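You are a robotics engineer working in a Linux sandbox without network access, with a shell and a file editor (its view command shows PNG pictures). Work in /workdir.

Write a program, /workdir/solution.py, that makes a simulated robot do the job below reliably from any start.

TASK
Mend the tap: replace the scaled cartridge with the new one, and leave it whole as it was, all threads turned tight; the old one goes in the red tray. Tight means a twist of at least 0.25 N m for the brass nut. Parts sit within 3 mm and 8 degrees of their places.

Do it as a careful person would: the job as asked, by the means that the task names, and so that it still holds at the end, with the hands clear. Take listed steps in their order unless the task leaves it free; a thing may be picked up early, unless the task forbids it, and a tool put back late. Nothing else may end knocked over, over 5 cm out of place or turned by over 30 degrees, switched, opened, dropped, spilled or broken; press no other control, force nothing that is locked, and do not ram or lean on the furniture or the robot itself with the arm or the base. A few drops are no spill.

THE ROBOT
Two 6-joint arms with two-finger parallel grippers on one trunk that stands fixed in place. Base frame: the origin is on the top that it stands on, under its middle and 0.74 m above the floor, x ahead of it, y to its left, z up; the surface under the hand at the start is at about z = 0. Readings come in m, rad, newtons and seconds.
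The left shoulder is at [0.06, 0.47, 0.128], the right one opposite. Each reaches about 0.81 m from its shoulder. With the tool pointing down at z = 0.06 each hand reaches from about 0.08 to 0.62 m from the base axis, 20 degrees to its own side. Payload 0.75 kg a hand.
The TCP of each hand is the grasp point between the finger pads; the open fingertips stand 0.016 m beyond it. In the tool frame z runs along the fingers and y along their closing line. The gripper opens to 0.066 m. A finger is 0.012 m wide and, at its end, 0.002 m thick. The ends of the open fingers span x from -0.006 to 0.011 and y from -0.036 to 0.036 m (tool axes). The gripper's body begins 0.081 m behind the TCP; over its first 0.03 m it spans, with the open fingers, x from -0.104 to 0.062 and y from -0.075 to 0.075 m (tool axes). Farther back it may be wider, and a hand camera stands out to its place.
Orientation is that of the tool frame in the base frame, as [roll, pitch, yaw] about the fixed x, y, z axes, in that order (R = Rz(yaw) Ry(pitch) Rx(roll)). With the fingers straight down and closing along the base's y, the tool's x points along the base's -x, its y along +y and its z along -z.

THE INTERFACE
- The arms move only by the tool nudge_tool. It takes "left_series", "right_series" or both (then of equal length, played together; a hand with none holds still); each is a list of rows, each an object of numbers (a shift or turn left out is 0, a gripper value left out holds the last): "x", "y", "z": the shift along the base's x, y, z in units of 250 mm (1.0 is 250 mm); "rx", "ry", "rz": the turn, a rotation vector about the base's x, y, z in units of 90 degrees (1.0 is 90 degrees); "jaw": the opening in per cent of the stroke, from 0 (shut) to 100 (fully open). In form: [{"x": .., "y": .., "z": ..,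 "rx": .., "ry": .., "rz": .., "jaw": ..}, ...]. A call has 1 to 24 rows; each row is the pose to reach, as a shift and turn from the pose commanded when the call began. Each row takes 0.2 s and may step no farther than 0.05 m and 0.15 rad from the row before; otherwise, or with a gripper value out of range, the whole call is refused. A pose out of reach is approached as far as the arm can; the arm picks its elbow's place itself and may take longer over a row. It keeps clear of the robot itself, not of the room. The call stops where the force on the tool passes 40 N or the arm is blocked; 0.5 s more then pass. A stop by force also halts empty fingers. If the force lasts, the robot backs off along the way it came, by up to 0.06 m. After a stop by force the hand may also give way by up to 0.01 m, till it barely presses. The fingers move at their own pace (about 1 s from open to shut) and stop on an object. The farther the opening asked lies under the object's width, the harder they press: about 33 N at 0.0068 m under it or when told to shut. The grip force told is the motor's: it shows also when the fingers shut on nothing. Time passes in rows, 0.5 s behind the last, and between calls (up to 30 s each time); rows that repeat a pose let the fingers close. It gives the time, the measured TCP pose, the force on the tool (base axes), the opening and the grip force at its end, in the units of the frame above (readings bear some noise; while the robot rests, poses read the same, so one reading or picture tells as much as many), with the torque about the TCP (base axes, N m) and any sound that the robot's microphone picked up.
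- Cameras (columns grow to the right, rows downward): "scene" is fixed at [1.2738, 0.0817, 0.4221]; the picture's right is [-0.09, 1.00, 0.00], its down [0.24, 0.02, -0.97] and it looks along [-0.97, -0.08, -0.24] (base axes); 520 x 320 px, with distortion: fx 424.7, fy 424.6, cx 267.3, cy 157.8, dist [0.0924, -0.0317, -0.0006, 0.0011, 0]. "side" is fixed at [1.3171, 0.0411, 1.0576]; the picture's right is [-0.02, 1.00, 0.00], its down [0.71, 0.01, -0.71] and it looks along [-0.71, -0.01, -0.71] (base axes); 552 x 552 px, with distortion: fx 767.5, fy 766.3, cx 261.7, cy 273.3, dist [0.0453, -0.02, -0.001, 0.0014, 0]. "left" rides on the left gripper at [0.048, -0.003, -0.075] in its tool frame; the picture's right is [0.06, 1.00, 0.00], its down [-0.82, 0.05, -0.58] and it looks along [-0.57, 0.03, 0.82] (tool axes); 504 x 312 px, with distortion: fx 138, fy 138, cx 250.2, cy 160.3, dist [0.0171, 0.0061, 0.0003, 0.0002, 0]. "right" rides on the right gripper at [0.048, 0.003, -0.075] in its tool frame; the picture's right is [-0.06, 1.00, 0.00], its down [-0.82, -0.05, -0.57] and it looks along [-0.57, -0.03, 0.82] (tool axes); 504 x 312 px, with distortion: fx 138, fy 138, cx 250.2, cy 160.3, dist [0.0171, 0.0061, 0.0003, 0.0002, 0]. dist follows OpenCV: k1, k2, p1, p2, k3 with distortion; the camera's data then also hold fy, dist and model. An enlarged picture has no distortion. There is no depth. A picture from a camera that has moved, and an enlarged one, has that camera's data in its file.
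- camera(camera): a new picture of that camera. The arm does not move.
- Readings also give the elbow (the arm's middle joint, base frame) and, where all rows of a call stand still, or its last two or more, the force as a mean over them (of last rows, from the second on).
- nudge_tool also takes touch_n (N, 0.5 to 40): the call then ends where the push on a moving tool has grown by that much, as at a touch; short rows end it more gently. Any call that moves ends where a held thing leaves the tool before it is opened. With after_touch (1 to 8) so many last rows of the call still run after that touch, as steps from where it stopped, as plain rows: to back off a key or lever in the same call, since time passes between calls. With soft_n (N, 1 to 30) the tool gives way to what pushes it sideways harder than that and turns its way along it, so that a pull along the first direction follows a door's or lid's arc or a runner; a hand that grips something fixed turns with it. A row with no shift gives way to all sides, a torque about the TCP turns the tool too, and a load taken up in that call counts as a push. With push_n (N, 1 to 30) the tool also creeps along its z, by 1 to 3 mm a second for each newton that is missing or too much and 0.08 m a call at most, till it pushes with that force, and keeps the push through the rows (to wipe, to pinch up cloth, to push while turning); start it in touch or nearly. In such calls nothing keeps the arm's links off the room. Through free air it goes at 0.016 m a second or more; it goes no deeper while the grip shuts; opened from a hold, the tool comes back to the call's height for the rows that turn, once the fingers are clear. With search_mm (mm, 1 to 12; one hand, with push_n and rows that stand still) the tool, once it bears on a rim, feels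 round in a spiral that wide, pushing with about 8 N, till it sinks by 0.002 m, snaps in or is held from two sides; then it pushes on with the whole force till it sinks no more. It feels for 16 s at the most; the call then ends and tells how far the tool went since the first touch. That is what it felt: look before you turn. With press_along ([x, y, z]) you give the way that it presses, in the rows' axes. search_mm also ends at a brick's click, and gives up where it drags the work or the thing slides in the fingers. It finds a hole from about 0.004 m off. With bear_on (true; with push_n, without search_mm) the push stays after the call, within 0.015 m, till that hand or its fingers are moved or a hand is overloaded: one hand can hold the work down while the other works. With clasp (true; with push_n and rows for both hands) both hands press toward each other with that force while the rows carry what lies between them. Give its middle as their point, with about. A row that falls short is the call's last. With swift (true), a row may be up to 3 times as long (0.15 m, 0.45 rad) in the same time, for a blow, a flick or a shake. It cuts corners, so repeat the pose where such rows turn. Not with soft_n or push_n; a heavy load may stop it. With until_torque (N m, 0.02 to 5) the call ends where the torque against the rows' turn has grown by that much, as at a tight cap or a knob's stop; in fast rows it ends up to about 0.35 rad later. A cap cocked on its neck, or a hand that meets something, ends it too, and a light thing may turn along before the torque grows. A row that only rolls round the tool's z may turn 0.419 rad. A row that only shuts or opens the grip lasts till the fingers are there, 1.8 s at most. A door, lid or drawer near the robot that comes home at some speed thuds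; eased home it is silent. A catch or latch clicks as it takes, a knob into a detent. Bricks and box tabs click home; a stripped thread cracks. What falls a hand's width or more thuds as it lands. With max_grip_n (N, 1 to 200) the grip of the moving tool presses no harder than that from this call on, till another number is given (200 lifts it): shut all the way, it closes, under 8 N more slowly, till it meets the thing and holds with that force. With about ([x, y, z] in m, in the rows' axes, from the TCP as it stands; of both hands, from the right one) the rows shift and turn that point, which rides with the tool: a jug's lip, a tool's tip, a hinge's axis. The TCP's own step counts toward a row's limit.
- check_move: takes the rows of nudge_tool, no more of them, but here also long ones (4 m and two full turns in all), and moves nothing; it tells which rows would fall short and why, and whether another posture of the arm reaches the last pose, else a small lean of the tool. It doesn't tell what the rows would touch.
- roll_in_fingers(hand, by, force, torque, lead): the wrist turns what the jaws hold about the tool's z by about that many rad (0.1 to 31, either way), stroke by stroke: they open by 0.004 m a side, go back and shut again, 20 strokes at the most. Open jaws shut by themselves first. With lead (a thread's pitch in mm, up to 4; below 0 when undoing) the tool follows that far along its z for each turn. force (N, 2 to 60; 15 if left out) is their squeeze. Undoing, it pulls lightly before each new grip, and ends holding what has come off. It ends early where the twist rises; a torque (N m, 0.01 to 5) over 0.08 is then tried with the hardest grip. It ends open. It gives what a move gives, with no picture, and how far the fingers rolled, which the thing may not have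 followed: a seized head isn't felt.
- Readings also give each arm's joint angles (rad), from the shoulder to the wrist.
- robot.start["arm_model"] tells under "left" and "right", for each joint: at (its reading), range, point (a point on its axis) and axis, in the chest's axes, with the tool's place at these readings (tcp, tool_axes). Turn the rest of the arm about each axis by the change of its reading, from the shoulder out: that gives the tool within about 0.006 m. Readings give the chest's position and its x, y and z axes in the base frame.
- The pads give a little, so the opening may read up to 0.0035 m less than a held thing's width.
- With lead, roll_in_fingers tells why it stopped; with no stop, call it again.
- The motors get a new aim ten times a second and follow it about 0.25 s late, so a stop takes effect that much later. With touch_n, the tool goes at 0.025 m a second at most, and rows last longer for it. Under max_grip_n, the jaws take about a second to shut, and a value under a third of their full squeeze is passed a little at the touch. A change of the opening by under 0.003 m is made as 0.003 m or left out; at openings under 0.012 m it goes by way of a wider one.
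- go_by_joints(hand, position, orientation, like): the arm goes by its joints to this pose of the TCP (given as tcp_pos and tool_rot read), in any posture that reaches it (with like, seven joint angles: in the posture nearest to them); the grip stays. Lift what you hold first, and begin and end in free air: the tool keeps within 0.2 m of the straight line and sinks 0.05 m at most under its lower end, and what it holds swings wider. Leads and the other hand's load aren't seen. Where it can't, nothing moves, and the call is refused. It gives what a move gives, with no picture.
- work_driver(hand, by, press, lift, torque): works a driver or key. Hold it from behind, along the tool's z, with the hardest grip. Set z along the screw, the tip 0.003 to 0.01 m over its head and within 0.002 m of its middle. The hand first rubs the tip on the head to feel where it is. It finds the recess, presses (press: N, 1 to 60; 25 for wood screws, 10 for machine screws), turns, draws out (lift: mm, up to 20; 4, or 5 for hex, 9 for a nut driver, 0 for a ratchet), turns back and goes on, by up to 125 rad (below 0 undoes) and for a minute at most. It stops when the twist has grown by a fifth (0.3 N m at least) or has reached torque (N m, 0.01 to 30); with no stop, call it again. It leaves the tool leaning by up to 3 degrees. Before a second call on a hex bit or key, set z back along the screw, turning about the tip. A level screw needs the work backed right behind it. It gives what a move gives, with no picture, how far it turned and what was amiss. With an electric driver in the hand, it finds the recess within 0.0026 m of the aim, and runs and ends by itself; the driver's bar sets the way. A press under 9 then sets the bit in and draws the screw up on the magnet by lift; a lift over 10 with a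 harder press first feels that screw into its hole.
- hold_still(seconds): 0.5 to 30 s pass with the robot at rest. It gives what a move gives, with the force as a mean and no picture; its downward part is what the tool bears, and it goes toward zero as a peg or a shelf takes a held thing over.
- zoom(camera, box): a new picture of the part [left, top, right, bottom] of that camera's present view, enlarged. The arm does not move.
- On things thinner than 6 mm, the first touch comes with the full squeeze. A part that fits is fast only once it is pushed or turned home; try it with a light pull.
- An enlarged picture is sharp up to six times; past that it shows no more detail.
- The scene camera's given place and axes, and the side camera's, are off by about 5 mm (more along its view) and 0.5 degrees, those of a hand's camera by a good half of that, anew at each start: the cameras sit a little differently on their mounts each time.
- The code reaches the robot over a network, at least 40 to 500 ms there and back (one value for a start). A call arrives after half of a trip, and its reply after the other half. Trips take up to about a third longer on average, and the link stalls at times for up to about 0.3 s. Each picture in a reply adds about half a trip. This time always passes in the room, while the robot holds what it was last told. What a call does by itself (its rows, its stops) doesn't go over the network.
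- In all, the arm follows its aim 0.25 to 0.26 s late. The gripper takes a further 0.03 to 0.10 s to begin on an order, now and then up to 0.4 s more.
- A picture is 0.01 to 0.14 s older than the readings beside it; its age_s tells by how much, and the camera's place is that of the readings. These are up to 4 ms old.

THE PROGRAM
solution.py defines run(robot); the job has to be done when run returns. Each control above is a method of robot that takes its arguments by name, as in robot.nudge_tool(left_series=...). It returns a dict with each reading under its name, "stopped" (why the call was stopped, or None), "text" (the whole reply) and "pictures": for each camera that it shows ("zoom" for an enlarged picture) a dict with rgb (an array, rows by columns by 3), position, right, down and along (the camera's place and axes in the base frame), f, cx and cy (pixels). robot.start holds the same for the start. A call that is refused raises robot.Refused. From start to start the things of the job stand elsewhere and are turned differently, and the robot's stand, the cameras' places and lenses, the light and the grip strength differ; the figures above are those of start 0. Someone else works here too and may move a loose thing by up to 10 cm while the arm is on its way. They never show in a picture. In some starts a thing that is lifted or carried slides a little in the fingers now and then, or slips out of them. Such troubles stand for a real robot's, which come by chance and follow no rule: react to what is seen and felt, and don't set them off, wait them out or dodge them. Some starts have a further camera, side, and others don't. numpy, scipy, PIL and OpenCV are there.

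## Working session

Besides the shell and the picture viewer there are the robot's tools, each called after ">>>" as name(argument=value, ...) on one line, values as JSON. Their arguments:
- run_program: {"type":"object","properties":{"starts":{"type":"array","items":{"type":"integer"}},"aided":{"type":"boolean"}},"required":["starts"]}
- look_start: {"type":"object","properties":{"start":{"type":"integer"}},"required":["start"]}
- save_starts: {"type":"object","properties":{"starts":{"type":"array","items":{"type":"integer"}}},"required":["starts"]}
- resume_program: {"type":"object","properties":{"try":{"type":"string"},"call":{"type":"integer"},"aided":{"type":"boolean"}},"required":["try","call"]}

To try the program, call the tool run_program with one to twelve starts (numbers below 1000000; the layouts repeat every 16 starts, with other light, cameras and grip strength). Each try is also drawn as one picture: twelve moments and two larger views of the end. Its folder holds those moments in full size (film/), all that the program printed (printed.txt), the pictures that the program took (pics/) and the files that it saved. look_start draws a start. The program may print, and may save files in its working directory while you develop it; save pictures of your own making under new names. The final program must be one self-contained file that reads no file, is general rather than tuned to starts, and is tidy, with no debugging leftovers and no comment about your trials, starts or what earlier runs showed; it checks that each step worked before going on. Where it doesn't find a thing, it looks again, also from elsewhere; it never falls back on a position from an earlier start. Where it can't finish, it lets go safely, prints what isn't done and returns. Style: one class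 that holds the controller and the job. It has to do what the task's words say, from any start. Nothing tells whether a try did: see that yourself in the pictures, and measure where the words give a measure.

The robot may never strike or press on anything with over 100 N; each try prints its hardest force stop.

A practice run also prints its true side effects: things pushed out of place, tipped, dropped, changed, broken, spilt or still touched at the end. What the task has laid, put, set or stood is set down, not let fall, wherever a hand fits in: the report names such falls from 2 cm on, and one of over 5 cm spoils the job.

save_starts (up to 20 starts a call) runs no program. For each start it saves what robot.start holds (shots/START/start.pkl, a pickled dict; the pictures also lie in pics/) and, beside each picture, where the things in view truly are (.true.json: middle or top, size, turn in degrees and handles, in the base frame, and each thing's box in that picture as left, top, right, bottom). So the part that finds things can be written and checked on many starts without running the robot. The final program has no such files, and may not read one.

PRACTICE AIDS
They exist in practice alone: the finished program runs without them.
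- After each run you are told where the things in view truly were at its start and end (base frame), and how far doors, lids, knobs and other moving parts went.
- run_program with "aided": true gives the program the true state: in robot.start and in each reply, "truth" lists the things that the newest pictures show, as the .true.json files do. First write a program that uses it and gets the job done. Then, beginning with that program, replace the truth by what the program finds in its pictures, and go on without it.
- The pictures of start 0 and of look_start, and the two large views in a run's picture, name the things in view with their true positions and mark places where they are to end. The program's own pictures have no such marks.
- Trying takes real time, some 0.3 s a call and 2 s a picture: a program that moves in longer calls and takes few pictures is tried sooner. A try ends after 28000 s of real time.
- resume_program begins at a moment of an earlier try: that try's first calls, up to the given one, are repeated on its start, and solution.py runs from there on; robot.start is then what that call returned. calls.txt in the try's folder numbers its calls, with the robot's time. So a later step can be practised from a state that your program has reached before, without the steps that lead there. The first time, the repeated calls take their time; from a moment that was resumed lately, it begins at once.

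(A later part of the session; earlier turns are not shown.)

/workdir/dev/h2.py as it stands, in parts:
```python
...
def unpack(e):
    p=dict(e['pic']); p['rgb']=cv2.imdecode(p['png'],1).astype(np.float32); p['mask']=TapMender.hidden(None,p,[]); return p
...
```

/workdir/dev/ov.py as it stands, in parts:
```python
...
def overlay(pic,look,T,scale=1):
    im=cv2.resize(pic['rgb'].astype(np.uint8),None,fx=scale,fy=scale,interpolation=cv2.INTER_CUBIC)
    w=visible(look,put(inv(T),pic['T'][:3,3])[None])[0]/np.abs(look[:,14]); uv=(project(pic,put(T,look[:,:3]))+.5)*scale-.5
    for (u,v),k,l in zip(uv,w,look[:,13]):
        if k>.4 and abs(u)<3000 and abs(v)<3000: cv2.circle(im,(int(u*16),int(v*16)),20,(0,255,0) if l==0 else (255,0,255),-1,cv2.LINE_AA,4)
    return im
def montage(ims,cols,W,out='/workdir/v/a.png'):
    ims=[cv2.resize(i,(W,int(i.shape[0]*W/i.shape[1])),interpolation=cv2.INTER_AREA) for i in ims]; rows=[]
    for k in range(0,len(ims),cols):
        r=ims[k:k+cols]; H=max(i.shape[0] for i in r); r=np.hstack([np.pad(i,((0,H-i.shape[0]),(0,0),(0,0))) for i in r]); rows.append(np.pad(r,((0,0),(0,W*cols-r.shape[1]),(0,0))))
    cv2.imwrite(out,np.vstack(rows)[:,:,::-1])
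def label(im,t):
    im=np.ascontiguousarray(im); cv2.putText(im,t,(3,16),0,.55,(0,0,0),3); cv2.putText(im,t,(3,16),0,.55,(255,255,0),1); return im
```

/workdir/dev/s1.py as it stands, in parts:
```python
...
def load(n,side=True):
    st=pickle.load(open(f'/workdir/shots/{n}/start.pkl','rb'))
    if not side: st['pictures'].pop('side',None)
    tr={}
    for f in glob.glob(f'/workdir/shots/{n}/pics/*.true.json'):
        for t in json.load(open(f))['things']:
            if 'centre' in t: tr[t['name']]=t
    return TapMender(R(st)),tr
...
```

```bash
cd /workdir && cat src/6_job.py
```

```text
    # ---- Handling ----

    def lookout(self, point, height, roll):
        """Goes as near as it can to look at a point from that height, the hand turned by about roll from its bearing."""
        back, turn, lean = grid(np.arange(0.02, 0.5, 0.02), roll * np.array([1, 0.75, 0.5, 0]), [0, 0.2, 0.4]).T
        heading = self.bearing(self.hand, point) + turn
        tools = down(vector(point[0] - back * np.cos(heading), point[1] - back * np.sin(heading), height), heading, lean)
        ease = self.ease(self.hand, tools)
        self.travel(tools[np.where(ease > 0, 1 + 6 * ease - back - 0.15 * np.abs(turn - roll), ease).argmax()], JAW)

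    def survey(self):
        """Finds the work place, and has the hand that will work there learn where it truly is."""
        cameras = [camera for camera in self.shots if camera not in self.arms]
        pics = [self.picture(camera, self.shots[camera]) for camera in cameras]
        if not self.find_work_place(pics):
            pics = [self.look(camera) for camera in cameras]
            if not any(self.find_work_place(few) for few in [pics] + [[pic] for pic in pics]):
                raise GiveUp("the mat with the tap isn't seen")
        self.find_leaflet(pics)
        tap = self.where("plate")[:3, 3]
        self.worker, helper = sorted(self.arms, key=lambda hand: length(self.shoulder(hand) - tap))
        self.use(helper)
        self.use(self.worker)
        self.find_leaflet(pics + self.get_bearings())
        self.lost[NEW] = put(self.where("mat"), [0.05, 0, 0])

    def get_bearings(self):
        """Looks at the work place from well above, with the wrist rolled three ways."""
        pics = []
        for height, roll in ((0.27, 0), (0.25, 1.2), (0.23, -1.2)):
            self.lookout(self.where("plate")[:3, 3], height, roll)
            pics.append(self.look(self.hand))
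            self.register(pics[-1], (10, 5, 3) if roll else (25, 14, 7, 4, 3))
        return pics

    def take_over(self, hand):
        """Goes on with that hand, which first gets its bearings if it hasn't yet."""
        self.use(hand)
        if np.sqrt(self.cov[AT[hand], AT[hand]][0, 0]) > 0.01:
            self.get_bearings()

    def close_on(self, name, grasp):
        """Brings the fingers around a part, shuts them and takes it as held."""
        source, planned = self.pose_of(name), inv(grasp.tool)
        self.set_jaw(opening_for(grasp.width))
        self.settle(source @ grasp.tool)
        self.set_jaw(0)
        if abs(self.opening() - grasp.width) > 0.0025:
            self.set_jaw(opening_for(grasp.width))
            self.move(self.hover(self.tool(), self.top_of(name)))
            raise Retry(f"the fingers didn't get the {name}")
        self.hold = nudged(planned, gap(planned, inv(self.tool()) @ source) * [1, 0, 1, 0, 1, 0])
        self.held, self.held_width = name, self.opening()
        self.loose.pop(name, None)

    def let_go(self):
        """Opens the fingers where the part stands, and draws the hand back off it."""
        self.relax()
        top, self.held = self.top_of(self.held), None
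        self.set_jaw(opening_for(self.held_width))
        self.move(self.hover(self.tool(), top + 0.012))

    def pick_up(self, name, grasp):
        """Takes a loose part, after making sure of its place from close by."""
        planned = self.loose[name]
        self.travel(self.hover(planned @ grasp.tool, self.top_of(name) + 0.02), JAW)
        self.locate(name)
        change = gap(planned, self.loose[name])
        if length(change[:2]) > 0.006 or length(change[3:]) > 0.2:
            raise Retry(f"the {name} is to be taken another way")
        self.move(self.hover(self.loose[name] @ grasp.tool, self.top_of(name) + 0.005))
        self.locate(name)
        self.close_on(name, grasp)
        self.move(pose(p=self.way_out(name)) @ self.tool(), 0.008)
        self.measure_hold()

    def set_down(self):
        """Sets the held part down on the best berth. Unless it stands there, it has to be found again."""
        name = self.held
        for _ in range(3):
            target, hold = self.berth(), self.hold
            self.travel(self.eased(lifted(target, 0.012) @ inv(hold)))
            self.see()
            self.measure_hold()
            if length(gap(hold, self.hold)[3:]) < 0.12 and (name != OLD or self.room_around(name, target) > 0.002):
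                break
        self.move(lifted(target, -0.002) @ inv(self.hold), 0.006, touching=True)
        self.let_go()
        self.loose[name] = target
        if target[2, 2] < 0.99:
            self.search(self.lose(name))

    def shift(self, name):
        """Sets a loose part where it belongs for now, or else one step nearer to that."""
        hand, grasp = self.way_to_berth(name, self.arms, self.loose[name], grasps(name))
        self.take_over(hand)
        self.pick_up(name, grasp)
        self.set_down()

    def stow(self, name):
        """Sees to it that the old cartridge is in the tray, or that another part stands ready for the working hand."""
        for _ in range(6):
            if name == OLD:
                there = put(inv(self.where("tray")) @ self.loose[name], shape(name))
                if (np.abs(there[:, :2]) < np.array(BOXES["tray"][:2]) / 2).all() and there[:, 2].min() < TRAY_FLOOR + 0.005:
                    return
            elif self.stands(name) and self.way_to_tap(name):
                return
            self.shift(name)
        raise GiveUp(f"the {name} can't be set in its place")

    def reach_onto_tap(self, name, grasp):
        """Brings the open fingers to just above a part on the tap, and notes how high it sits at first."""
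        self.take_over(self.worker)
        self.travel(self.hover(self.pose_of(name) @ grasp.tool, self.top_of(name) + 0.015), JAW)
        self.see()
        if name not in self.heights:
            score, T = self.seen_on_tap(name)
            self.heights[name] = score, T[2, 3]
        self.move(self.hover(self.pose_of(name) @ grasp.tool, self.top_of(name)))
        self.see()

    def draw_off(self, name):
        """Pulls the held part straight up until it is clear of the tap."""
        start = self.tool()
        rise = PARTS[name].entry + 0.005 - self.pose_of(name)[2, 3]
        for extra in (0, 0.012, 0.024, 0.036):
            self.move(self.raised(start, start[2, 3] + rise + extra), 0.008, touching=True)
            if self.tool()[2, 3] - start[2, 3] > rise - 0.004:
                del self.on_tap[name]
                self.doubt("plate", 0.001, 0.01)
                self.measure_hold()
                return
        self.let_go()
        raise Retry(f"the {name} doesn't come off")

    def over_tap(self, yaw, z, dx=0.0, dy=0.0):
        """The tool pose that puts the held part at that height over the tap's axis, so turned."""
        return self.where("plate") @ flat(dx, dy, yaw, z) @ inv(self.hold)

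    def line_up(self, name):
        """Brings the held part just over the tap; gives its turn there."""
        merit, entry = self.best_target(self.hand, name, Grasp(inv(self.hold), self.held_width), self.entries(name))
        yaw = yaw_of(inv(self.where("plate")) @ entry)
        if merit > -0.004:
            self.travel(entry @ inv(self.hold))
        for _ in range(2):
            self.see()
            self.measure_hold()
            tool = self.over_tap(yaw, entry[2, 3])
            if self.ease(self.hand, tool[None], self.held_width) < -0.004:
                raise Retry(f"the {name} has swung in the fingers")
            self.settle(tool)
        return yaw

    def lower(self, yaw):
        """Lowers the held part toward its seat a little at a time, circling where it rests on a rim.
        Gives how far above its seat it stays."""
        def height():
            return self.pose_of(self.held)[2, 3]

        rest = PARTS[self.held].seat + THREAD_LENGTH * (self.held == "nut")
        ring = np.vstack([circle(0.0015, 0, 8), circle(0.003, 0, 12), [[0, 0, 0]]])[:, :2]
        for z in np.linspace(height(), rest - 0.003, int((height() - rest) / 0.007) + 3)[1:]:
            self.move(self.over_tap(yaw, z), 0.006, touching=True)
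            if height() - max(z, rest) > 0.0025:
                q = self.joints(self.hand)
                self.follow([self.joints_for(self.over_tap(yaw, z, *offset), q) for offset in ring], touching=True)
                if height() - max(z, rest) > 0.0025:
                    break
        self.relax()
        return height() - rest

    # ---- The nut ----

    def nut_grasp(self, roll):
        plate, (point, width, _) = self.where("plate"), PARTS["nut"].grips[0]
        heading = self.bearing(self.worker, plate[:3, 3]) - yaw_of(plate) + roll
        return Grasp(down(point + THREAD_LENGTH / 2 * UP, heading), width)

    def grip_nut(self, roll):
        """With the fingers over or around the nut, rolls the wrist there, centres them and shuts them."""
        self.spin(roll - self.roll())
        self.doubt("plate", 0.001, 0.01)
        self.see()
        self.settle(self.seat("nut") @ self.nut_grasp(roll).tool)
        self.set_jaw(0)
        if abs(self.opening() - self.nut_grasp(roll).width) > 0.0025:
            self.set_jaw(JAW)
            raise Retry("the fingers didn't get the nut")

    def release_nut(self):
        self.relax()
        self.set_jaw(JAW)
        if not self.tied:
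            self.tie()

    def undo_nut(self):
        """Turns the nut stroke by stroke until a light pull lifts it."""
        self.reach_onto_tap("nut", self.nut_grasp(0))
        for stroke in range(9):
            self.grip_nut(-ROLL_LIMIT)
            self.spin(2 * ROLL_LIMIT)
            if (stroke + 1) * 2 * ROLL_LIMIT > THREAD_TURNS * TURN:
                before = self.tool()
                self.move(lifted(before, 0.008), touching=True)
                if self.tool()[2, 3] - before[2, 3] > 0.003:
                    self.settle(before)
                    self.release_nut()
                    self.on_tap["nut"] = flat(0, 0, 0, THREAD_LENGTH)
                    return
            self.release_nut()
        raise GiveUp("the nut doesn't come undone")

    def tighten_nut(self):
        """Turns the nut down until the twist rises, and again from a new grip to be sure."""
        self.reach_onto_tap("nut", self.nut_grasp(0))
        tight = False
        for _ in range(9):
            self.grip_nut(ROLL_LIMIT)
            start = self.roll()
            stop = self.spin(-2 * ROLL_LIMIT, 0.1 if tight else 0.25, until_torque=TIGHT)
            stroke = start - self.roll()
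            self.release_nut()
            if stop and tight and stroke < 0.5:
                break
            tight = bool(stop)
        else:
            raise GiveUp("the nut doesn't come tight")
        self.move(self.hover(self.tool(), self.top_of("nut") + 0.015))

    # ---- The steps of the job ----

    def take_off(self, name):
        """Lifts a part off the tap and sets it down: the old cartridge in the tray, the others on the mat."""
        if name in self.on_tap:
            if name == "nut":
                self.undo_nut()
            grasp = self.way_to_berth(name, [self.worker], self.entries(name)[0], grasps(name, True))[1]
            self.reach_onto_tap(name, grasp)
            self.close_on(name, grasp)
            self.draw_off(name)
            self.set_down()
        self.stow(name)

    def put_on(self, name):
        """Carries a loose part to the tap, sets it on its seat and looks whether it sits right."""
        if name not in self.on_tap:
            if not self.way_to_tap(name):
                self.stow(name)
            self.take_over(self.worker)
            self.pick_up(name, self.way_to_tap(name))
            self.sounds = ""
            for _ in range(3):
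                yaw = self.line_up(name)
                if self.lower(yaw) < (0.008 if name == NEW else 0.003):
                    break
                self.move(self.over_tap(yaw, PARTS[name].entry + 0.005))
            else:
                raise Retry(f"the {name} doesn't go onto its seat")
            self.let_go()
            self.on_tap[name] = flat(0, 0, yaw)
            self.doubt("plate", 0.001, 0.01)
        self.see()
        rise = self.rise_of(name)
        if rise > PARTS[name].leeway:
            if name == NEW and rise < 0.007:
                self.wrong_yaw = yaw_of(self.on_tap[name])
            self.loose[name] = lifted(self.pose_of(name), rise)
            del self.on_tap[name]
            raise Retry(f"the {name} sits too high")

    def push_lever_home(self):
        """Presses on the lever's hub with the shut fingers until it snaps onto the stem."""
        top = put(self.seat("lever"), HUB_TOP * UP)
        tool = down(top + PAD * UP, self.bearing(self.hand, top), 0.15)
        self.travel(lifted(tool, 0.015))
        self.set_jaw(0)
        self.settle(lifted(tool, 0.005))
        self.move(tool, touching=True)
        for force in (24, 30, 36):
            if "snap" not in self.sounds:
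                self.bear_down(force)
        self.move(self.raised(self.tool(), tool[2, 3] + 0.02))
        if "snap" not in self.sounds:
            raise Retry("the lever doesn't snap on")

    def attempt(self, step, *args):
        """Runs a step, and begins it again, from a safe state, when it goes amiss."""
        for _ in range(12):
            try:
                self.free_hand()
                for name in list(self.lost):
                    self.search(name)
                return step(*args)
            except Retry as trouble:
                print(f"{trouble}; trying again")
        raise GiveUp("it went amiss too often")

    def free_hand(self):
        """Sets down whatever the hand still holds."""
        if self.held in self.on_tap:
            self.let_go()
        elif self.held:
            self.set_down()

    def steps(self):
        return [("find the tap", self.survey),
                ("have the new cartridge at hand", self.stow, NEW),
                ("take the lever off", self.take_off, "lever"),
                ("take the dome off", self.take_off, "dome"),
                ("take the nut off", self.take_off, "nut"),
                ("put the old cartridge in the tray", self.take_off, OLD),
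                ("fit the new cartridge", self.put_on, NEW),
                ("put the nut on", self.put_on, "nut"),
                ("tighten the nut", self.tighten_nut),
                ("put the dome on", self.put_on, "dome"),
                ("put the lever on", self.put_on, "lever"),
                ("press the lever home", self.push_lever_home),
                ("take the hands away", self.stand_aside)]

    def mend(self):
        steps = self.steps()
        try:
            while steps:
                self.attempt(*steps[0][1:])
                steps.pop(0)
            print("The tap is mended.")
        except GiveUp as reason:
            print(f"Stopped: {reason}. Not done: {', '.join(step[0] for step in steps)}.")
            with suppress(Retry, GiveUp):
                self.free_hand()
            with suppress(Retry):
                if self.hand:
                    self.stand_aside()


def run(robot):
    TapMender(robot).mend()
```

```bash
cd /workdir && cat dev/h2.py dev/ov.py; ls runs | tail -20; cat build.sh
```

```text
import pickle, time, traceback, numpy as np, cv2
import tap
from tap import *
np.set_printoptions(precision=1,suppress=True,linewidth=170)
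TN={'lever':'tap lever','dome':'cover dome','nut':'brass nut','old cartridge':'scaled cartridge','new cartridge':'new cartridge'}
CENTRE={'lever':(.0365,0,.0175),'dome':(0,0,.016),'nut':(0,0,.01),OLD:(0,0,.031),NEW:(0,0,.031)}
def true_name(truth,name):
    if TN[name] in truth: return TN[name]
    for k in truth:
        if name=='nut' and 'nut' in k: return k
def true_tap(truth):
    t=truth['tap body']; return flat(t['centre'][0],t['centre'][1],np.radians(t['yaw']))@pose(p=[-0.028,0,0])
KEEP=('robot','pics','snaps','log')
deg=lambda T:np.degrees(np.arccos(np.clip(T[2,2],-1,1)))
class Dev(TapMender):
    SAVE=True
    def __init__(s,robot,load=None,n=None):
        s.pics=[]; s.snaps={}; s.log=[]
        if load:
            s.__dict__.update(pickle.loads(pickle.load(open(load,'rb'))[n])); s.robot=robot
            if 'right_tcp_pos' in robot.start: s.now=robot.start
            return
        s.n=0; s.step=0; s.truth={}; s.fresh=set(); s.tag=''
        super().__init__(robot); s.aided=bool(robot.start.get('truth')); s.take(robot.start)
    def take(s,r):
        if r.get('truth') is None: return
        s.fresh=set()
        for t in r['truth']:
            if 'centre' in t: s.truth[t['name']]=t; s.fresh.add(t['name'])
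    def say(s,*a): print(f"[{s.n} {s.now.get('t',0):.0f}s]",*a)
    def call(s,name,**a):
        try: r=super().call(name,**a)
        finally: s.n+=1
        if r.get('stopped'): s.say('STOP',name,r['stopped'][:90])
        odd=[l for l in r['text'].split('\n') if l and not l.startswith(('left_','right_','chest','t:','stops so','stopped','right joints','left joints'))]
        if odd and name not in('camera','zoom'): s.say('TEXT',name,[o[:140] for o in odd])
        s.take(r)
        if s.hand and 'right_tcp_pos' in r:
            s.log.append((s.n,name,r['t'],s.hand,s.tool(),s.opening(),r[s.hand+'_contact_force'],r[s.hand+'_moment'],s.tag))
        return r
    def keep(s,p,kind):
        if s.SAVE:
            s.pics.append(dict(pic=p,kind=kind,n=s.n,tag=s.tag,truth={k:s.truth[k] for k in s.truth},fresh=set(s.fresh),state=s.state.copy(),held=s.held,hold=s.hold,on_tap=dict(s.on_tap),loose=dict(s.loose),lost=dict(s.lost),leaflet=s.leaflet))
            if len(s.pics)>3: s.pack(s.pics[-4])
    def pack(s,e):
        p=e['pic']
        if 'png' not in p: e['pic']={k:v for k,v in p.items() if k not in('rgb','layers','mask')}; e['pic']['png']=cv2.imencode('.jpg',p['rgb'].astype(np.uint8),[1,97,cv2.IMWRITE_JPEG_SAMPLING_FACTOR,cv2.IMWRITE_JPEG_SAMPLING_FACTOR_444])[1]
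    def look(s,c):
        p=super().look(c); s.keep(p,'wide'); return p
    def close_up(s,c,point,r):
        p=super().close_up(c,point,r); s.keep(p,'zoom'); return p
    def find_leaflet(s,pics):
        super().find_leaflet(pics)
        if s.aided and 'tap leaflet' in s.truth:
            l=s.truth['tap leaflet']; L=flat(*l['centre'][:2],np.radians(l['yaw']))@pose(p=[0,-.0965,0]); D=inv(L)@inv(s.frame())@s.leaflet
            s.say('leaflet err',D[:2,3]*1e3,'%.1f'%np.degrees(yaw_of(D)))
    def bear_down(s,f):
        r=super().bear_down(f); s.show(f'bore {f}'); return r
    def register(s,pic,reaches=(10,5,3)):
        before=s.tool() if s.hand==pic['camera'] else None; pl=s.where('plate')
        a=super().register(pic,reaches)
        if before is not None:
            d=gap(inv(pl)@before,inv(s.where('plate'))@s.tool())
            bad=sum(v[0] for v in a.values())<.6*sum(v[1] for v in a.values())
            if length(d[:3])>.0025 or sum(v[0] for v in a.values())<.4*sum(v[1] for v in a.values()): s.say('reg','BAD' if bad else '',d[:3]*1e3,list(a.values()))
        return a
    def frame(s):
        return s.where('plate')@inv(true_tap(s.truth)) if 'tap body' in s.truth else np.eye(4)
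    def at(s,P): return (put(inv(s.where('plate')),P)*1e3).round().astype(int)
    def err(s,name,T):
        k=true_name(s.truth,name) if s.aided else None
        if T is None: return ''
        msg=f'tilt {deg(T):.0f}'
        if not k: return msg
        t=s.truth[k]; e=(put(T,CENTRE[name])-put(s.frame(),t['centre']))*1e3; per=np.degrees(PARTS[name].period)
        msg+=f"/{t['tilt']} err {e}"
        if per and t['tilt']<30: msg+=' yaw %.0f'%((np.degrees(yaw_of(inv(s.frame())@T))-t['yaw']+per/2)%per-per/2)
        return msg+('' if k in s.fresh else ' (stale)')
    def match(s,name,pic,T,steps,*a,**k):
        r=super().match(name,pic,T,steps,*a,**k); s.last=r[0]; return r
    def locate(s,name):
        s.tag='locate '+name
        try: super().locate(name)
        finally: s.say(f'locate {name} {s.last:.2f}',*([s.at(s.middle_of(name)),s.err(name,s.loose[name])] if name in s.loose else []))
    def examine(s,name,spot):
        s.tag='examine '+name; score,T=super().examine(name,spot)
        s.say(f'examine {name} {score:.2f} spot',s.at(spot),s.err(name,T)); return score,T
    def search(s,name):
        s.tag='search '+name; s.say('search',name,s.at(s.lost[name])); return super().search(name)
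    def find_tray(s,pic):
        b=s.where('tray'); super().find_tray(pic); s.say('find_tray',gap(b,s.where('tray'))[:2]*1e3)
    def measure_hold(s):
        s.tag='hold '+str(s.held); before=s.hold; super().measure_hold(); d=gap(before,s.hold)
        s.say(f"hold {s.held} {s.last:.2f} d",d[[0,2]]*1e3,'%.1f'%np.degrees(d[4]),s.err(s.held,s.pose_of(s.held)))
    def show(s,tag):
        T=inv(s.where('plate'))@s.tool(); h=s.hand
        s.say(tag,h[0],T[:3,3]*1e3,'tilt',np.degrees(T[:2,2]),'hd %.0f'%np.degrees(np.arctan2(-T[1,0],-T[0,0])),'F',s.now[h+'_contact_force'],'Mz',s.now[h+'_moment'][2],'w',s.opening())
    def close_on(s,name,grasp):
        try: return super().close_on(name,grasp)
        finally: s.show('closed on '+name)
    def lower(s,yaw):
        n=s.n; r=super().lower(yaw); s.show(f'lowered {s.held} high {r*1e3:.1f} calls {s.n-n}'); return r
    def seen_on_tap(s,name):
        s.tag='seat '+name; score,T=super().seen_on_tap(name); ref=s.heights.get(OLD if name==NEW else name,(0,PARTS[name].seat))
        s.say(f'seen {name} {score:.2f} rise {(T[2,3]-ref[1])*1e3:.1f}',s.err(name,T)); return score,T
    def spin(s,angle,step=0.4,**how):
        r0=s.roll(); r=super().spin(angle,step,**how)
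        if s.opening()<0.055: s.show(f'spin {s.roll()-r0:.2f}')
        return r
    def let_go(s):
        s.show(f'let go {s.held} tilt {deg(s.pose_of(s.held)):.0f}'); return super().let_go()
    def steps(s): return super().steps()[s.step:]
    def free_hand(s):
        s.snaps[s.n]=pickle.dumps({k:v for k,v in s.__dict__.items() if k not in KEEP}); return super().free_hand()
    def attempt(s,step,*args):
        s.say('=====',step.__name__,*args); s.tag=step.__name__
        r=super().attempt(step,*args); s.step+=1
        return r
    def go(s):
        import sys,io
        real=sys.stdout; sys.stdout=buf=io.StringIO()
        try: s.mend()
        except Exception: traceback.print_exc(file=sys.stdout)
        finally:
            sys.stdout=real; text=buf.getvalue(); open('full.txt','w').write(text)
            print('\n'.join(l[:150].replace('; trying again','') for l in text.split('\n') if l and (l[0]!='[' or 'leant' in l or 'STOP' in l and 'torque grew' not in l and 'left the tool' not in l))[-700:])
            for e in s.pics: s.pack(e)
            pickle.dump(s.snaps,open('snaps.pkl','wb')); pickle.dump(s.pics,open('data.pkl','wb')); pickle.dump(s.log,open('log.pkl','wb'))
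            s.say('end; cpu %.0f s'%time.process_time())
def unpack(e):
    p=dict(e['pic']); p['rgb']=cv2.imdecode(p['png'],1).astype(np.float32); p['mask']=TapMender.hidden(None,p,[]); return p
def mind(e):
    b=TapMender.__new__(TapMender); b.state=e['state']; b.held=e['held']; b.hold=e['hold']; b.lost=dict(e.get('lost',{}))
    b.on_tap=dict(e['on_tap']) if isinstance(e['on_tap'],dict) else {n:np.eye(4) for n in e['on_tap']}; b.loose={}
    for n,v in e['loose'].items(): b.loose[n]=b.landed(n,flat(*v[1])) if isinstance(v,tuple) else v
    if e.get('leaflet') is not None: b.leaflet=e['leaflet']
    else: l=e['truth']['tap leaflet']; b.leaflet=b.where('plate')@inv(true_tap(e['truth']))@flat(*l['centre'][:2],np.radians(l['yaw']))@pose(p=[0,-.0965,0])
    return b
import sys,glob,pickle; sys.path.insert(0,'/workdir/dev')
from h2 import *
def overlay(pic,look,T,scale=1):
    im=cv2.resize(pic['rgb'].astype(np.uint8),None,fx=scale,fy=scale,interpolation=cv2.INTER_CUBIC)
    w=visible(look,put(inv(T),pic['T'][:3,3])[None])[0]/np.abs(look[:,14]); uv=(project(pic,put(T,look[:,:3]))+.5)*scale-.5
    for (u,v),k,l in zip(uv,w,look[:,13]):
        if k>.4 and abs(u)<3000 and abs(v)<3000: cv2.circle(im,(int(u*16),int(v*16)),20,(0,255,0) if l==0 else (255,0,255),-1,cv2.LINE_AA,4)
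    return im
def montage(ims,cols,W,out='/workdir/v/a.png'):
    ims=[cv2.resize(i,(W,int(i.shape[0]*W/i.shape[1])),interpolation=cv2.INTER_AREA) for i in ims]; rows=[]
    for k in range(0,len(ims),cols):
        r=ims[k:k+cols]; H=max(i.shape[0] for i in r); r=np.hstack([np.pad(i,((0,H-i.shape[0]),(0,0),(0,0))) for i in r]); rows.append(np.pad(r,((0,0),(0,W*cols-r.shape[1]),(0,0))))
    cv2.imwrite(out,np.vstack(rows)[:,:,::-1])
def label(im,t):
    im=np.ascontiguousarray(im); cv2.putText(im,t,(3,16),0,.55,(0,0,0),3); cv2.putText(im,t,(3,16),0,.55,(255,255,0),1); return im
029_start17
029_start23
029_start4
029_start8
030_start32
030_start34
030_start35
030_start36
030_start37
030_start38
030_start42
030_start45
031_start1
031_start10
031_start11
031_start12
031_start15
031_start23
031_start8
031_start9
#!/bin/bash
cd /workdir/src && cat 1_head.py 2_vision.py 3_arm.py 4_plan.py 5_see.py 6_job.py > ../dev/tap.py && python3 -c "import sys; sys.path.insert(0,'/workdir/dev'); import tap" && wc -l ../dev/tap.py
```

```bash
cd /workdir && grep -h "hold" runs/031_start9/full.txt | head -70
```

```text
[53 108s] hold new cartridge 0.78 d [-0.4 -0.9] -2.3 tilt 88/90 err [-1.   2.5 -1.4]
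[86 172s] hold new cartridge 0.70 d [ 0.1 -0.6] 1.5 tilt 31/32 err [ 0.3  1.4 -0.9]
[90 183s] hold new cartridge 0.68 d [-0.3 -0.5] -1.1 tilt 1/1 err [0.6 0.9 0.6] yaw -0
[109 214s] hold lever 0.46 d [-11.1   6.8] -27.8 tilt 28/0 err [-1.   2.3  5.5] yaw 1
[114 226s] hold lever 0.43 d [-4.   4.2] -0.8 tilt 3/31 err [-10.9  -0.8   1.1]
[117 229s] hold lever 0.47 d [1.1 0. ] 2.7 tilt 3/31 err [-11.1  -2.   -0.8]
[136 263s] hold dome 0.47 d [-2. 10.] -11.0 tilt 11/1 err [-1.   0.4  6.1]
[140 270s] hold dome 0.78 d [4.  6.2] 9.8 tilt 10/10 err [-0.1  0.5  0.6]
[143 275s] hold dome 0.82 d [-0.5  0.9] -0.2 tilt 0/1 err [-0.3  1.4 -0.5]
[227 426s] hold nut 0.91 d [-0.2  0.3] -0.8 tilt 0/0 err [-1.6 -0.   0.2]
[231 437s] hold nut 0.89 d [-0.1 -0.2] -0.5 tilt 0/0 err [0.8 1.6 0.3]
[248 461s] hold old cartridge 0.57 d [-0.1  0.8] -0.4 tilt 0/1 err [-0.4  0.5 -1.4] yaw 0
[252 468s] hold old cartridge 0.61 d [ 0.4 -0.7] 0.3 tilt 0/0 err [ 0.  -0.8 -0.7] yaw -0
[269 493s] hold new cartridge 0.61 d [-1.8  0.5] -2.3 tilt 2/1 err [-1.2 -1.4  0.2] yaw 1
[273 500s] hold new cartridge 0.59 d [ 0.2 -0.1] 0.2 tilt 1/2 err [-0.9 -0.1 -0.6] yaw 0
[276 502s] hold new cartridge 0.57 d [0.3 0.4] 0.6 tilt 1/1 err [-1.   0.1 -0.3] yaw 0
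[303 541s] hold nut 0.92 d [0.1 0.3] -0.4 tilt 0/0 err [-1.5 -0.9  0.7]
[307 550s] hold nut 0.88 d [-0.7  1. ] -3.3 tilt 3/2 err [-0.9  0.2  0.2]
[312 555s] hold nut 0.91 d [-0.1  0. ] -0.1 tilt 0/1 err [-0.6  0.6  1.2]
[388 676s] hold dome 0.78 d [ 0.4 -0.2] 0.6 tilt 1/0 err [-0.7 -0.5 -0. ]
[392 684s] hold dome 0.85 d [-0.  -0.3] -0.8 tilt 1/0 err [-1.5 -0.4 -0.1]
[397 689s] hold dome 0.85 d [0.1 0.1] 0.2 tilt 0/1 err [-0.3 -0.2  0.1]
[434 738s] hold lever 0.46 d [-7.9 -1.2] -2.5 tilt 2/24 err [-0.1  9.3  9.5] yaw 12
[439 752s] hold lever 0.49 d [-7.1  2.4] -26.5 tilt 26/28 err [  7.6 -11.4  -7.1] yaw 12
[443 760s] hold lever 0.45 d [-7.2 -4. ] -32.5 tilt 32/29 err [ 12.6   0.4 -30. ] yaw 6
[447 771s] hold lever 0.36 d [0. 0.] 0.0 tilt 0/52 err [-10.1   5.8 -29.4]
[471 803s] hold lever 0.47 d [-13.2   4.4] -30.0 tilt 30/1 err [ 3.6 -2.2  6.3] yaw -5
[473 803s] hold lever 0.55 d [-0.3 -0.1] 0.7 tilt 29/1 err [ 4.9 -4.   6.6] yaw -6
[477 813s] hold lever 0.38 d [0. 0.] -0.0 tilt 0/32 err [-3.7 10.6  4.8]
[522 884s] hold lever 0.39 d [0. 0.] 0.0 tilt 24/26 err [-0.8 -2.   0.7] yaw -0
[526 892s] hold lever 0.48 d [-13.6  11.2] -27.2 tilt 27/2 err [-2.8  3.3  1.6] yaw 5
[530 901s] hold lever 0.37 d [0. 0.] -0.0 tilt 0/29 err [-4.8  0.3 -0.1] yaw -3
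[551 929s] hold lever 0.71 d [-0.1 -1.2] -2.1 tilt 2/0 err [ 0.1 -0.2 -2.8] yaw -1
[553 929s] hold lever 0.72 d [-0.4 -0.5] -1.2 tilt 3/0 err [-0.8 -0.1 -2.8] yaw -1
[556 934s] hold lever 0.67 d [-2.3  1.7] -3.0 tilt 3/4 err [ 0.1  1.1 -6.2] yaw -1
```

```bash
cd /workdir && export OMP_NUM_THREADS=1 OPENBLAS_NUM_THREADS=1 && cat > dev/hh1.py <<'E'
from ov import *
def holds(pat):
    for f in sorted(glob.glob(f'/workdir/runs/{pat}/data.pkl')):
        for e in pickle.load(open(f,'rb')):
            if e['kind']=='zoom' and e['tag'].startswith('hold') and e['held']: yield f.split('/')[-2],e
if __name__=='__main__':
    ims=[]
    for r,e in holds(sys.argv[1]):
        if e['held'] not in sys.argv[2].split(','): continue
        if len(sys.argv)>3 and str(e['n']) not in sys.argv[3].split(','): continue
        p=unpack(e); im=overlay(p,LOOKS[e['held']],p['tool']@e['hold'])
        im[p['mask']>0]=(im[p['mask']>0]*0.7+np.array([60,0,0])).astype(np.uint8)
        ims.append(label(im,f"{r[4:]} {e['n']}"))
    montage(ims[:12],3,500)
E
cd dev && python3 hh1.py 031_start9 lever,dome 109,114,136,140,143,388,434,471,526,551,553,556
```

```text
(no output)
```

View /workdir/v/a.png

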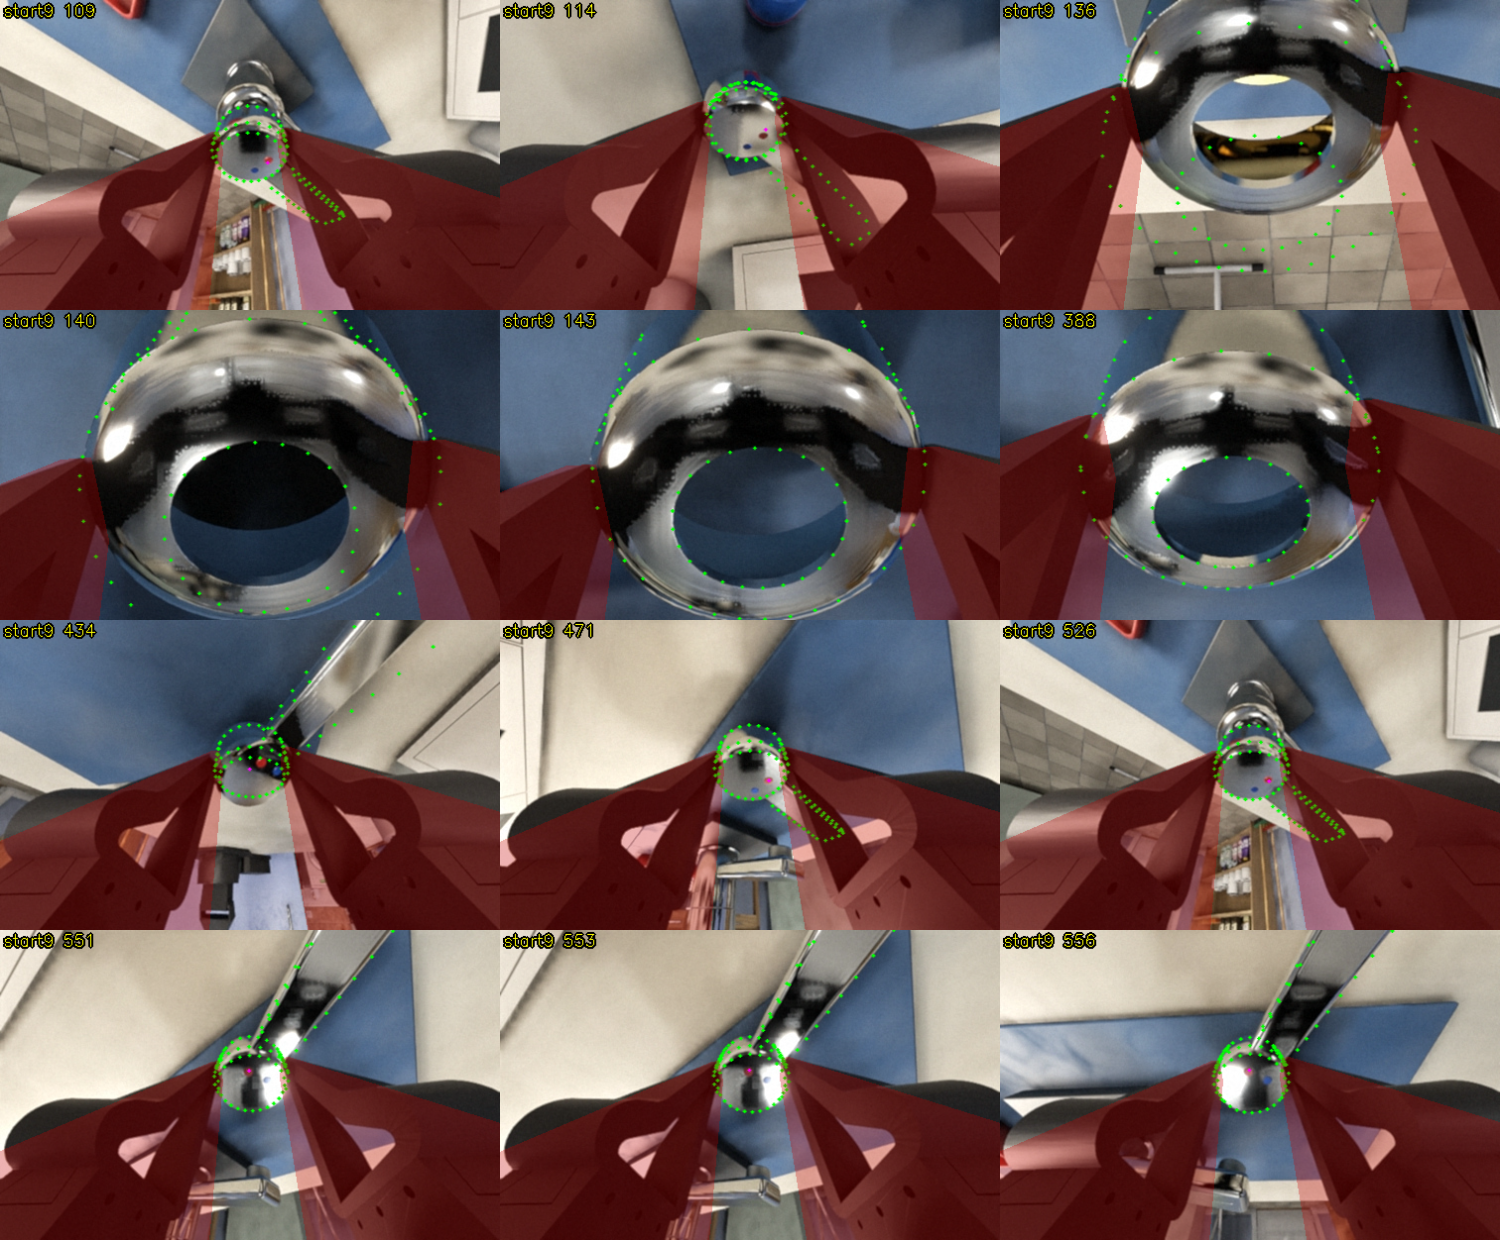

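```bash
cd /workdir && sed -n '/^\[39[0-9] /,/^\[45[0-9] /p' runs/031_start1/full.txt | cut -c1-210 | head -50; echo ......; grep -n -B7 -A3 "didn't get" runs/031_start23/full.txt | cut -c1-200 | head -50; echo ....; sed -n '/take_off dome/,/take_off nut/p' runs/031_start9/full.txt | cut -c1-200; cat dev/c6.py dev/c5.py dev/c7.py
```

```text
[390 753s] reg BAD [ 0.6 -1.3  0.5] [(29, 48), (0, 41), (0, 0)]
[391 753s] hold lever 0.59 d [-3.3  2.9] -1.7 tilt 2/30 err [ 5.4  3.7 -7.8]
[392 756s] let go lever tilt 0 r [126.4  72.9  30.2] tilt [-1.3  8. ] hd -82 F [-0.3, -0.7, -0.6] Mz 0.0 w 0.0448
[398 765s] locate lever 0.59 [130 101  26] tilt 0/26 err [-2.1 -3.4  9.8] yaw 5
the lever is to be taken another way; trying again
[401 768s] locate lever 0.67 [129  99  27] tilt 0/26 err [ 0.4 -3.9 10.3] yaw 10
[404 771s] locate lever 0.68 [129 101  26] tilt 0/26 err [-0.7 -5.4  9.5] yaw 11
[408 779s] closed on lever r [124.   88.6  31.7] tilt [ 1.4 -8.3] hd -81 F [-1.2, -1.1, 1.0] Mz -0.01 w 0.0473
[410 781s] hold lever 0.68 d [-5.7 -0. ] -17.7 tilt 18/26 err [ 0.6 -0.7  0.3] yaw 4
[412 781s] hold lever 0.73 d [0.  0.2] -0.5 tilt 18/26 err [ 0.1 -1.  -0.1] yaw 4
the lever has swung in the fingers; trying again
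[414 787s] reg BAD [ 1.1  0.  -0.1] [(30, 47), (0, 36), (0, 0)]
[415 787s] hold lever 0.79 d [-0.8 -4.8] -9.4 tilt 9/17 err [-0.6 -0.  -1.4] yaw -1
[418 797s] reg BAD [ 2.6  0.6 -0.9] [(16, 27), (9, 21), (0, 0)]
[419 797s] hold lever 0.77 d [-1.4 -2.9] -9.6 tilt 10/17 err [-6.2  2.3 -5.1] yaw -3
[422 806s] reg BAD [-2.7 -2.3 -0.6] [(32, 32), (0, 31), (0, 0)]
[423 806s] hold lever 0.75 d [-2.2  2.2] 0.0 tilt 18/20 err [-2.5  4.3 -9.6] yaw -3
[424 808s] STOP nudge_tool stopped in row 4 (right hand): the arm was blocked (upper arm on something outside); the c
[424 808s] TEXT nudge_tool ['the right upper arm leant on something, up to 43 N', 'hardest press of base, trunk or arm so far: 43 N']
[424 808s] let go lever tilt 16 r [208.1  73.5  51.6] tilt [-10.7   8.9] hd -52 F [0.8, 1.1, -0.9] Mz -0.02 w 0.0473
[425 810s] TEXT nudge_tool ['the right upper arm leant on something, up to 28 N', 'hardest press of base, trunk or arm so far: 43 N']
[426 811s] TEXT nudge_tool ['the right upper arm leant on something, up to 18 N', 'hardest press of base, trunk or arm so far: 43 N']
[427 813s] TEXT nudge_tool ['the right upper arm leant on something, up to 14 N', 'hardest press of base, trunk or arm so far: 43 N']
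[428 814s] TEXT go_by_joints ['hardest press of base, trunk or arm so far: 43 N']
[429 818s] TEXT nudge_tool ['hardest press of base, trunk or arm so far: 43 N']
[430 821s] TEXT nudge_tool ['hardest press of base, trunk or arm so far: 43 N']
[432 821s] locate lever 0.72 [208  85  24] tilt 0/0 err [-1.5 -1.7 -0.1] yaw 2
the lever is to be taken another way; trying again
[433 826s] TEXT nudge_tool ['hardest press of base, trunk or arm so far: 43 N']
[434 830s] TEXT nudge_tool ['hardest press of base, trunk or arm so far: 43 N']
[436 830s] locate lever 0.68 [207  84  25] tilt 0/0 err [-0.8 -0.7  0.2] yaw 1
[437 832s] TEXT nudge_tool ['hardest press of base, trunk or arm so far: 43 N']
[439 832s] locate lever 0.69 [206  84  25] tilt 0/0 err [ 0.2 -0.8  0.1] yaw 1
[440 835s] TEXT nudge_tool ['hardest press of base, trunk or arm so far: 43 N']
[441 837s] TEXT nudge_tool ['hardest press of base, trunk or arm so far: 43 N']
[442 838s] TEXT nudge_tool ['hardest press of base, trunk or arm so far: 43 N']
[443 840s] TEXT nudge_tool ['hardest press of base, trunk or arm so far: 43 N']
[443 840s] closed on lever r [205.7  69.7  29.9] tilt [ 4.1 -7.5] hd -61 F [-0.7, -0.3, 0.3] Mz 0.0 w 0.0452
[444 842s] TEXT nudge_tool ['hardest press of base, trunk or arm so far: 43 N']
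[445 842s] hold lever 0.68 d [-0.   1.6] -0.7 tilt 1/0 err [-0.8 -0.1 -1.2] yaw 1
[446 845s] STOP nudge_tool stopped in row 9 (right hand): the held thing left the tool; the commanded pose is now the
[446 845s] TEXT nudge_tool ['hardest press of base, trunk or arm so far: 43 N']
[447 848s] TEXT hold_still ['hardest press of base, trunk or arm so far: 43 N']
the lever slipped out of the fingers; trying again
[447 848s] search lever [206  85 138]
[448 850s] TEXT nudge_tool ['hardest press of base, trunk or arm so far: 43 N']
[449 852s] TEXT nudge_tool ['hardest press of base, trunk or arm so far: 43 N']
[450 853s] TEXT go_by_joints ['hardest press of base, trunk or arm so far: 43 N']
......
7-[11 27s] ===== stow new cartridge
8-[11 27s] search new cartridge [65 -5  0]
9-[21 49s] reg BAD [-1.5 -0.2  1.7] [(31, 36), (7, 85), (0, 5)]
10-[27 57s] examine new cartridge 0.76 spot [159 -97  28] tilt 0/0 err [ 1.1  0.8 -0.2] yaw 4
11-[31 76s] locate new cartridge 0.73 [155 -94  34] tilt 0/0 err [ 1.5  0.2 -0.5] yaw 4
12-[34 78s] locate new cartridge 0.70 [155 -94  34] tilt 0/0 err [ 2.2  0.2 -0.9] yaw 1
13-[41 89s] closed on new cartridge r [162.  -70.   83.7] tilt [-12.3 -36.7] hd -109 F [0.1, 1.0, -1.0] Mz -0.01 w 0.0237
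14:the fingers didn't get the new cartridge; trying again
15-[44 92s] locate new cartridge 0.66 [159 -78  34] tilt 0/0 err [ 1.5  0.4 -0.7] yaw 3
16-the new cartridge is to be taken another way; trying again
17-[47 96s] locate new cartridge 0.72 [159 -79  34] tilt 0/0 err [ 1.9  0.4 -1.1] yaw 1
18-[50 98s] locate new cartridge 0.72 [159 -79  34] tilt 0/0 err [ 1.7  0.4 -0.8] yaw -2
19-[57 109s] closed on new cartridge r [166.5 -60.6  86.3] tilt [-12.4 -29.7] hd -113 F [-1.3, -2.5, -0.9] Mz 0.04 w 0.0241
20:the fingers didn't get the new cartridge; trying again
21-[60 113s] locate new cartridge 0.11
22-the new cartridge isn't where it was; trying again
23-[60 113s] search new cartridge [159 -78  34]
....
[121 235s] ===== take_off dome
[126 249s] seen dome 0.60 rise -0.1 tilt 1/0 err [ 0.4  1.  -0.1]
[133 258s] closed on dome r [ -0.4   0.3 109.8] tilt [-0.2 -8.4] hd -90 F [1.0, 0.4, 0.0] Mz -0.02 w 0.0551
[136 263s] hold dome 0.47 d [-2. 10.] -11.0 tilt 11/1 err [-1.   0.4  6.1]
[139 270s] reg BAD [ 0.2 -0.8 -0.9] [(31, 46), (0, 31), (0, 5)]
[140 270s] hold dome 0.78 d [4.  6.2] 9.8 tilt 10/10 err [-0.1  0.5  0.6]
[142 275s] reg BAD [-0.1 -0.1 -0.1] [(33, 46), (0, 42), (0, 10)]
[143 275s] hold dome 0.82 d [-0.5  0.9] -0.2 tilt 0/1 err [-0.3  1.4 -0.5]
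[144 277s] let go dome tilt 0 r [130.9  73.   46.2] tilt [ 0.1 -7.2] hd -90 F [-0.7, -1.3, 8.8] Mz 0.05 w 0.0551
[147 281s] ===== take_off nut
from ov import *
for a in sys.argv[1:]:
    run,ns=a.split(':'); n0,n1=map(int,ns.split('-')); D=pickle.load(open(f'../runs/{run}/data.pkl','rb')); P=flat(*min(D,key=lambda e:abs(e['n']-n0))['state'][AT['plate']])
    for l in pickle.load(open(f'../runs/{run}/log.pkl','rb')):
        if n0<=l[0]<=n1 and l[1] not in('camera','zoom'):
            T=inv(P)@l[4]; print(run[4:],l[0],l[1][:5],'%.1f'%l[2],T[:3,3]*1e3,np.degrees(T[:2,2]),'hd %.0f'%np.degrees(np.arctan2(-T[1,0],-T[0,0])),l[5],l[6])
from ov import *
# c5 run:n0-n1  -> truth of parts in the tap frame after these calls (from the saved pictures)
for a in sys.argv[1:]:
    run,ns=a.split(':'); n0,n1=map(int,ns.split('-')); last={}
    for e in pickle.load(open(f'../runs/{run}/data.pkl','rb')):
        if n0<=e['n']<=n1:
            for nm in TN:
                k=true_name(e['truth'],nm)
                if k and k in e['fresh']:
                    t=e['truth'][k]; v=(tuple((put(inv(true_tap(e['truth'])),t['centre'])*1e3).round().astype(int).tolist()),round((t['yaw']-e['truth']['tap body']['yaw']+180)%360-180),t['tilt'])
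                    if nm not in last or length(np.subtract(v[0],last[nm][0]))>2.5 or abs(v[2]-last[nm][2])>2: print(run,e['n'],e['pic']['camera'],nm,v); last[nm]=v
from s6 import *
import re,os,glob,pickle
from h2 import true_tap
for run in sorted(glob.glob('../runs/02[6-9]_*')+glob.glob('../runs/0[3-9]*_*')):
    if not os.path.exists(run+'/full.txt'): continue
    n=int(run.split('start')[1]); b,T=setup(n%16 if n%16!=7 else 23); b.loose={}; b.on_tap=[]
    D=pickle.load(open(run+'/data.pkl','rb')); L=[l for l in pickle.load(open(run+'/log.pkl','rb')) if l[3]=='right' and l[1]=='nudge_tool']
    hit={int(m[0]):int(m[1]) for m in re.findall(r'\[(\d+) \d+s\] TEXT.*leant on something, up to (\d+)',open(run+'/full.txt').read())}
    rows=[]
    for l in L:
        e=min(D,key=lambda e:abs(e['n']-l[0])); tr=e['truth']
        if 'tap leaflet' not in tr: continue
        F=true_tap(tr)@inv(flat(*e['state'][AT['plate']])); lf=tr['tap leaflet']; b.leaflet=flat(*lf['centre'][:2],np.radians(lf['yaw']))@pose(p=[0,-.0965,0])
        t=(F@l[4])[None]; sp,el,wr=b.posture('right',t)[:3]; rows.append((b.arm_room('right',el,wr)[0]*1e3,l[0],hit.get(l[0],0),sp[0]*1e3))
    rows.sort()
    print(run[8:],' '.join(f"{r[0]:.0f}/{r[3]:.0f}"+(f"(#{r[1]}:{r[2]}N)" if r[2] else '') for r in rows[:7]),'|',' '.join(f"{r[0]:.0f}/{r[3]:.0f}(#{r[1]}:{r[2]}N)" for r in rows[7:] if r[2]))
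```

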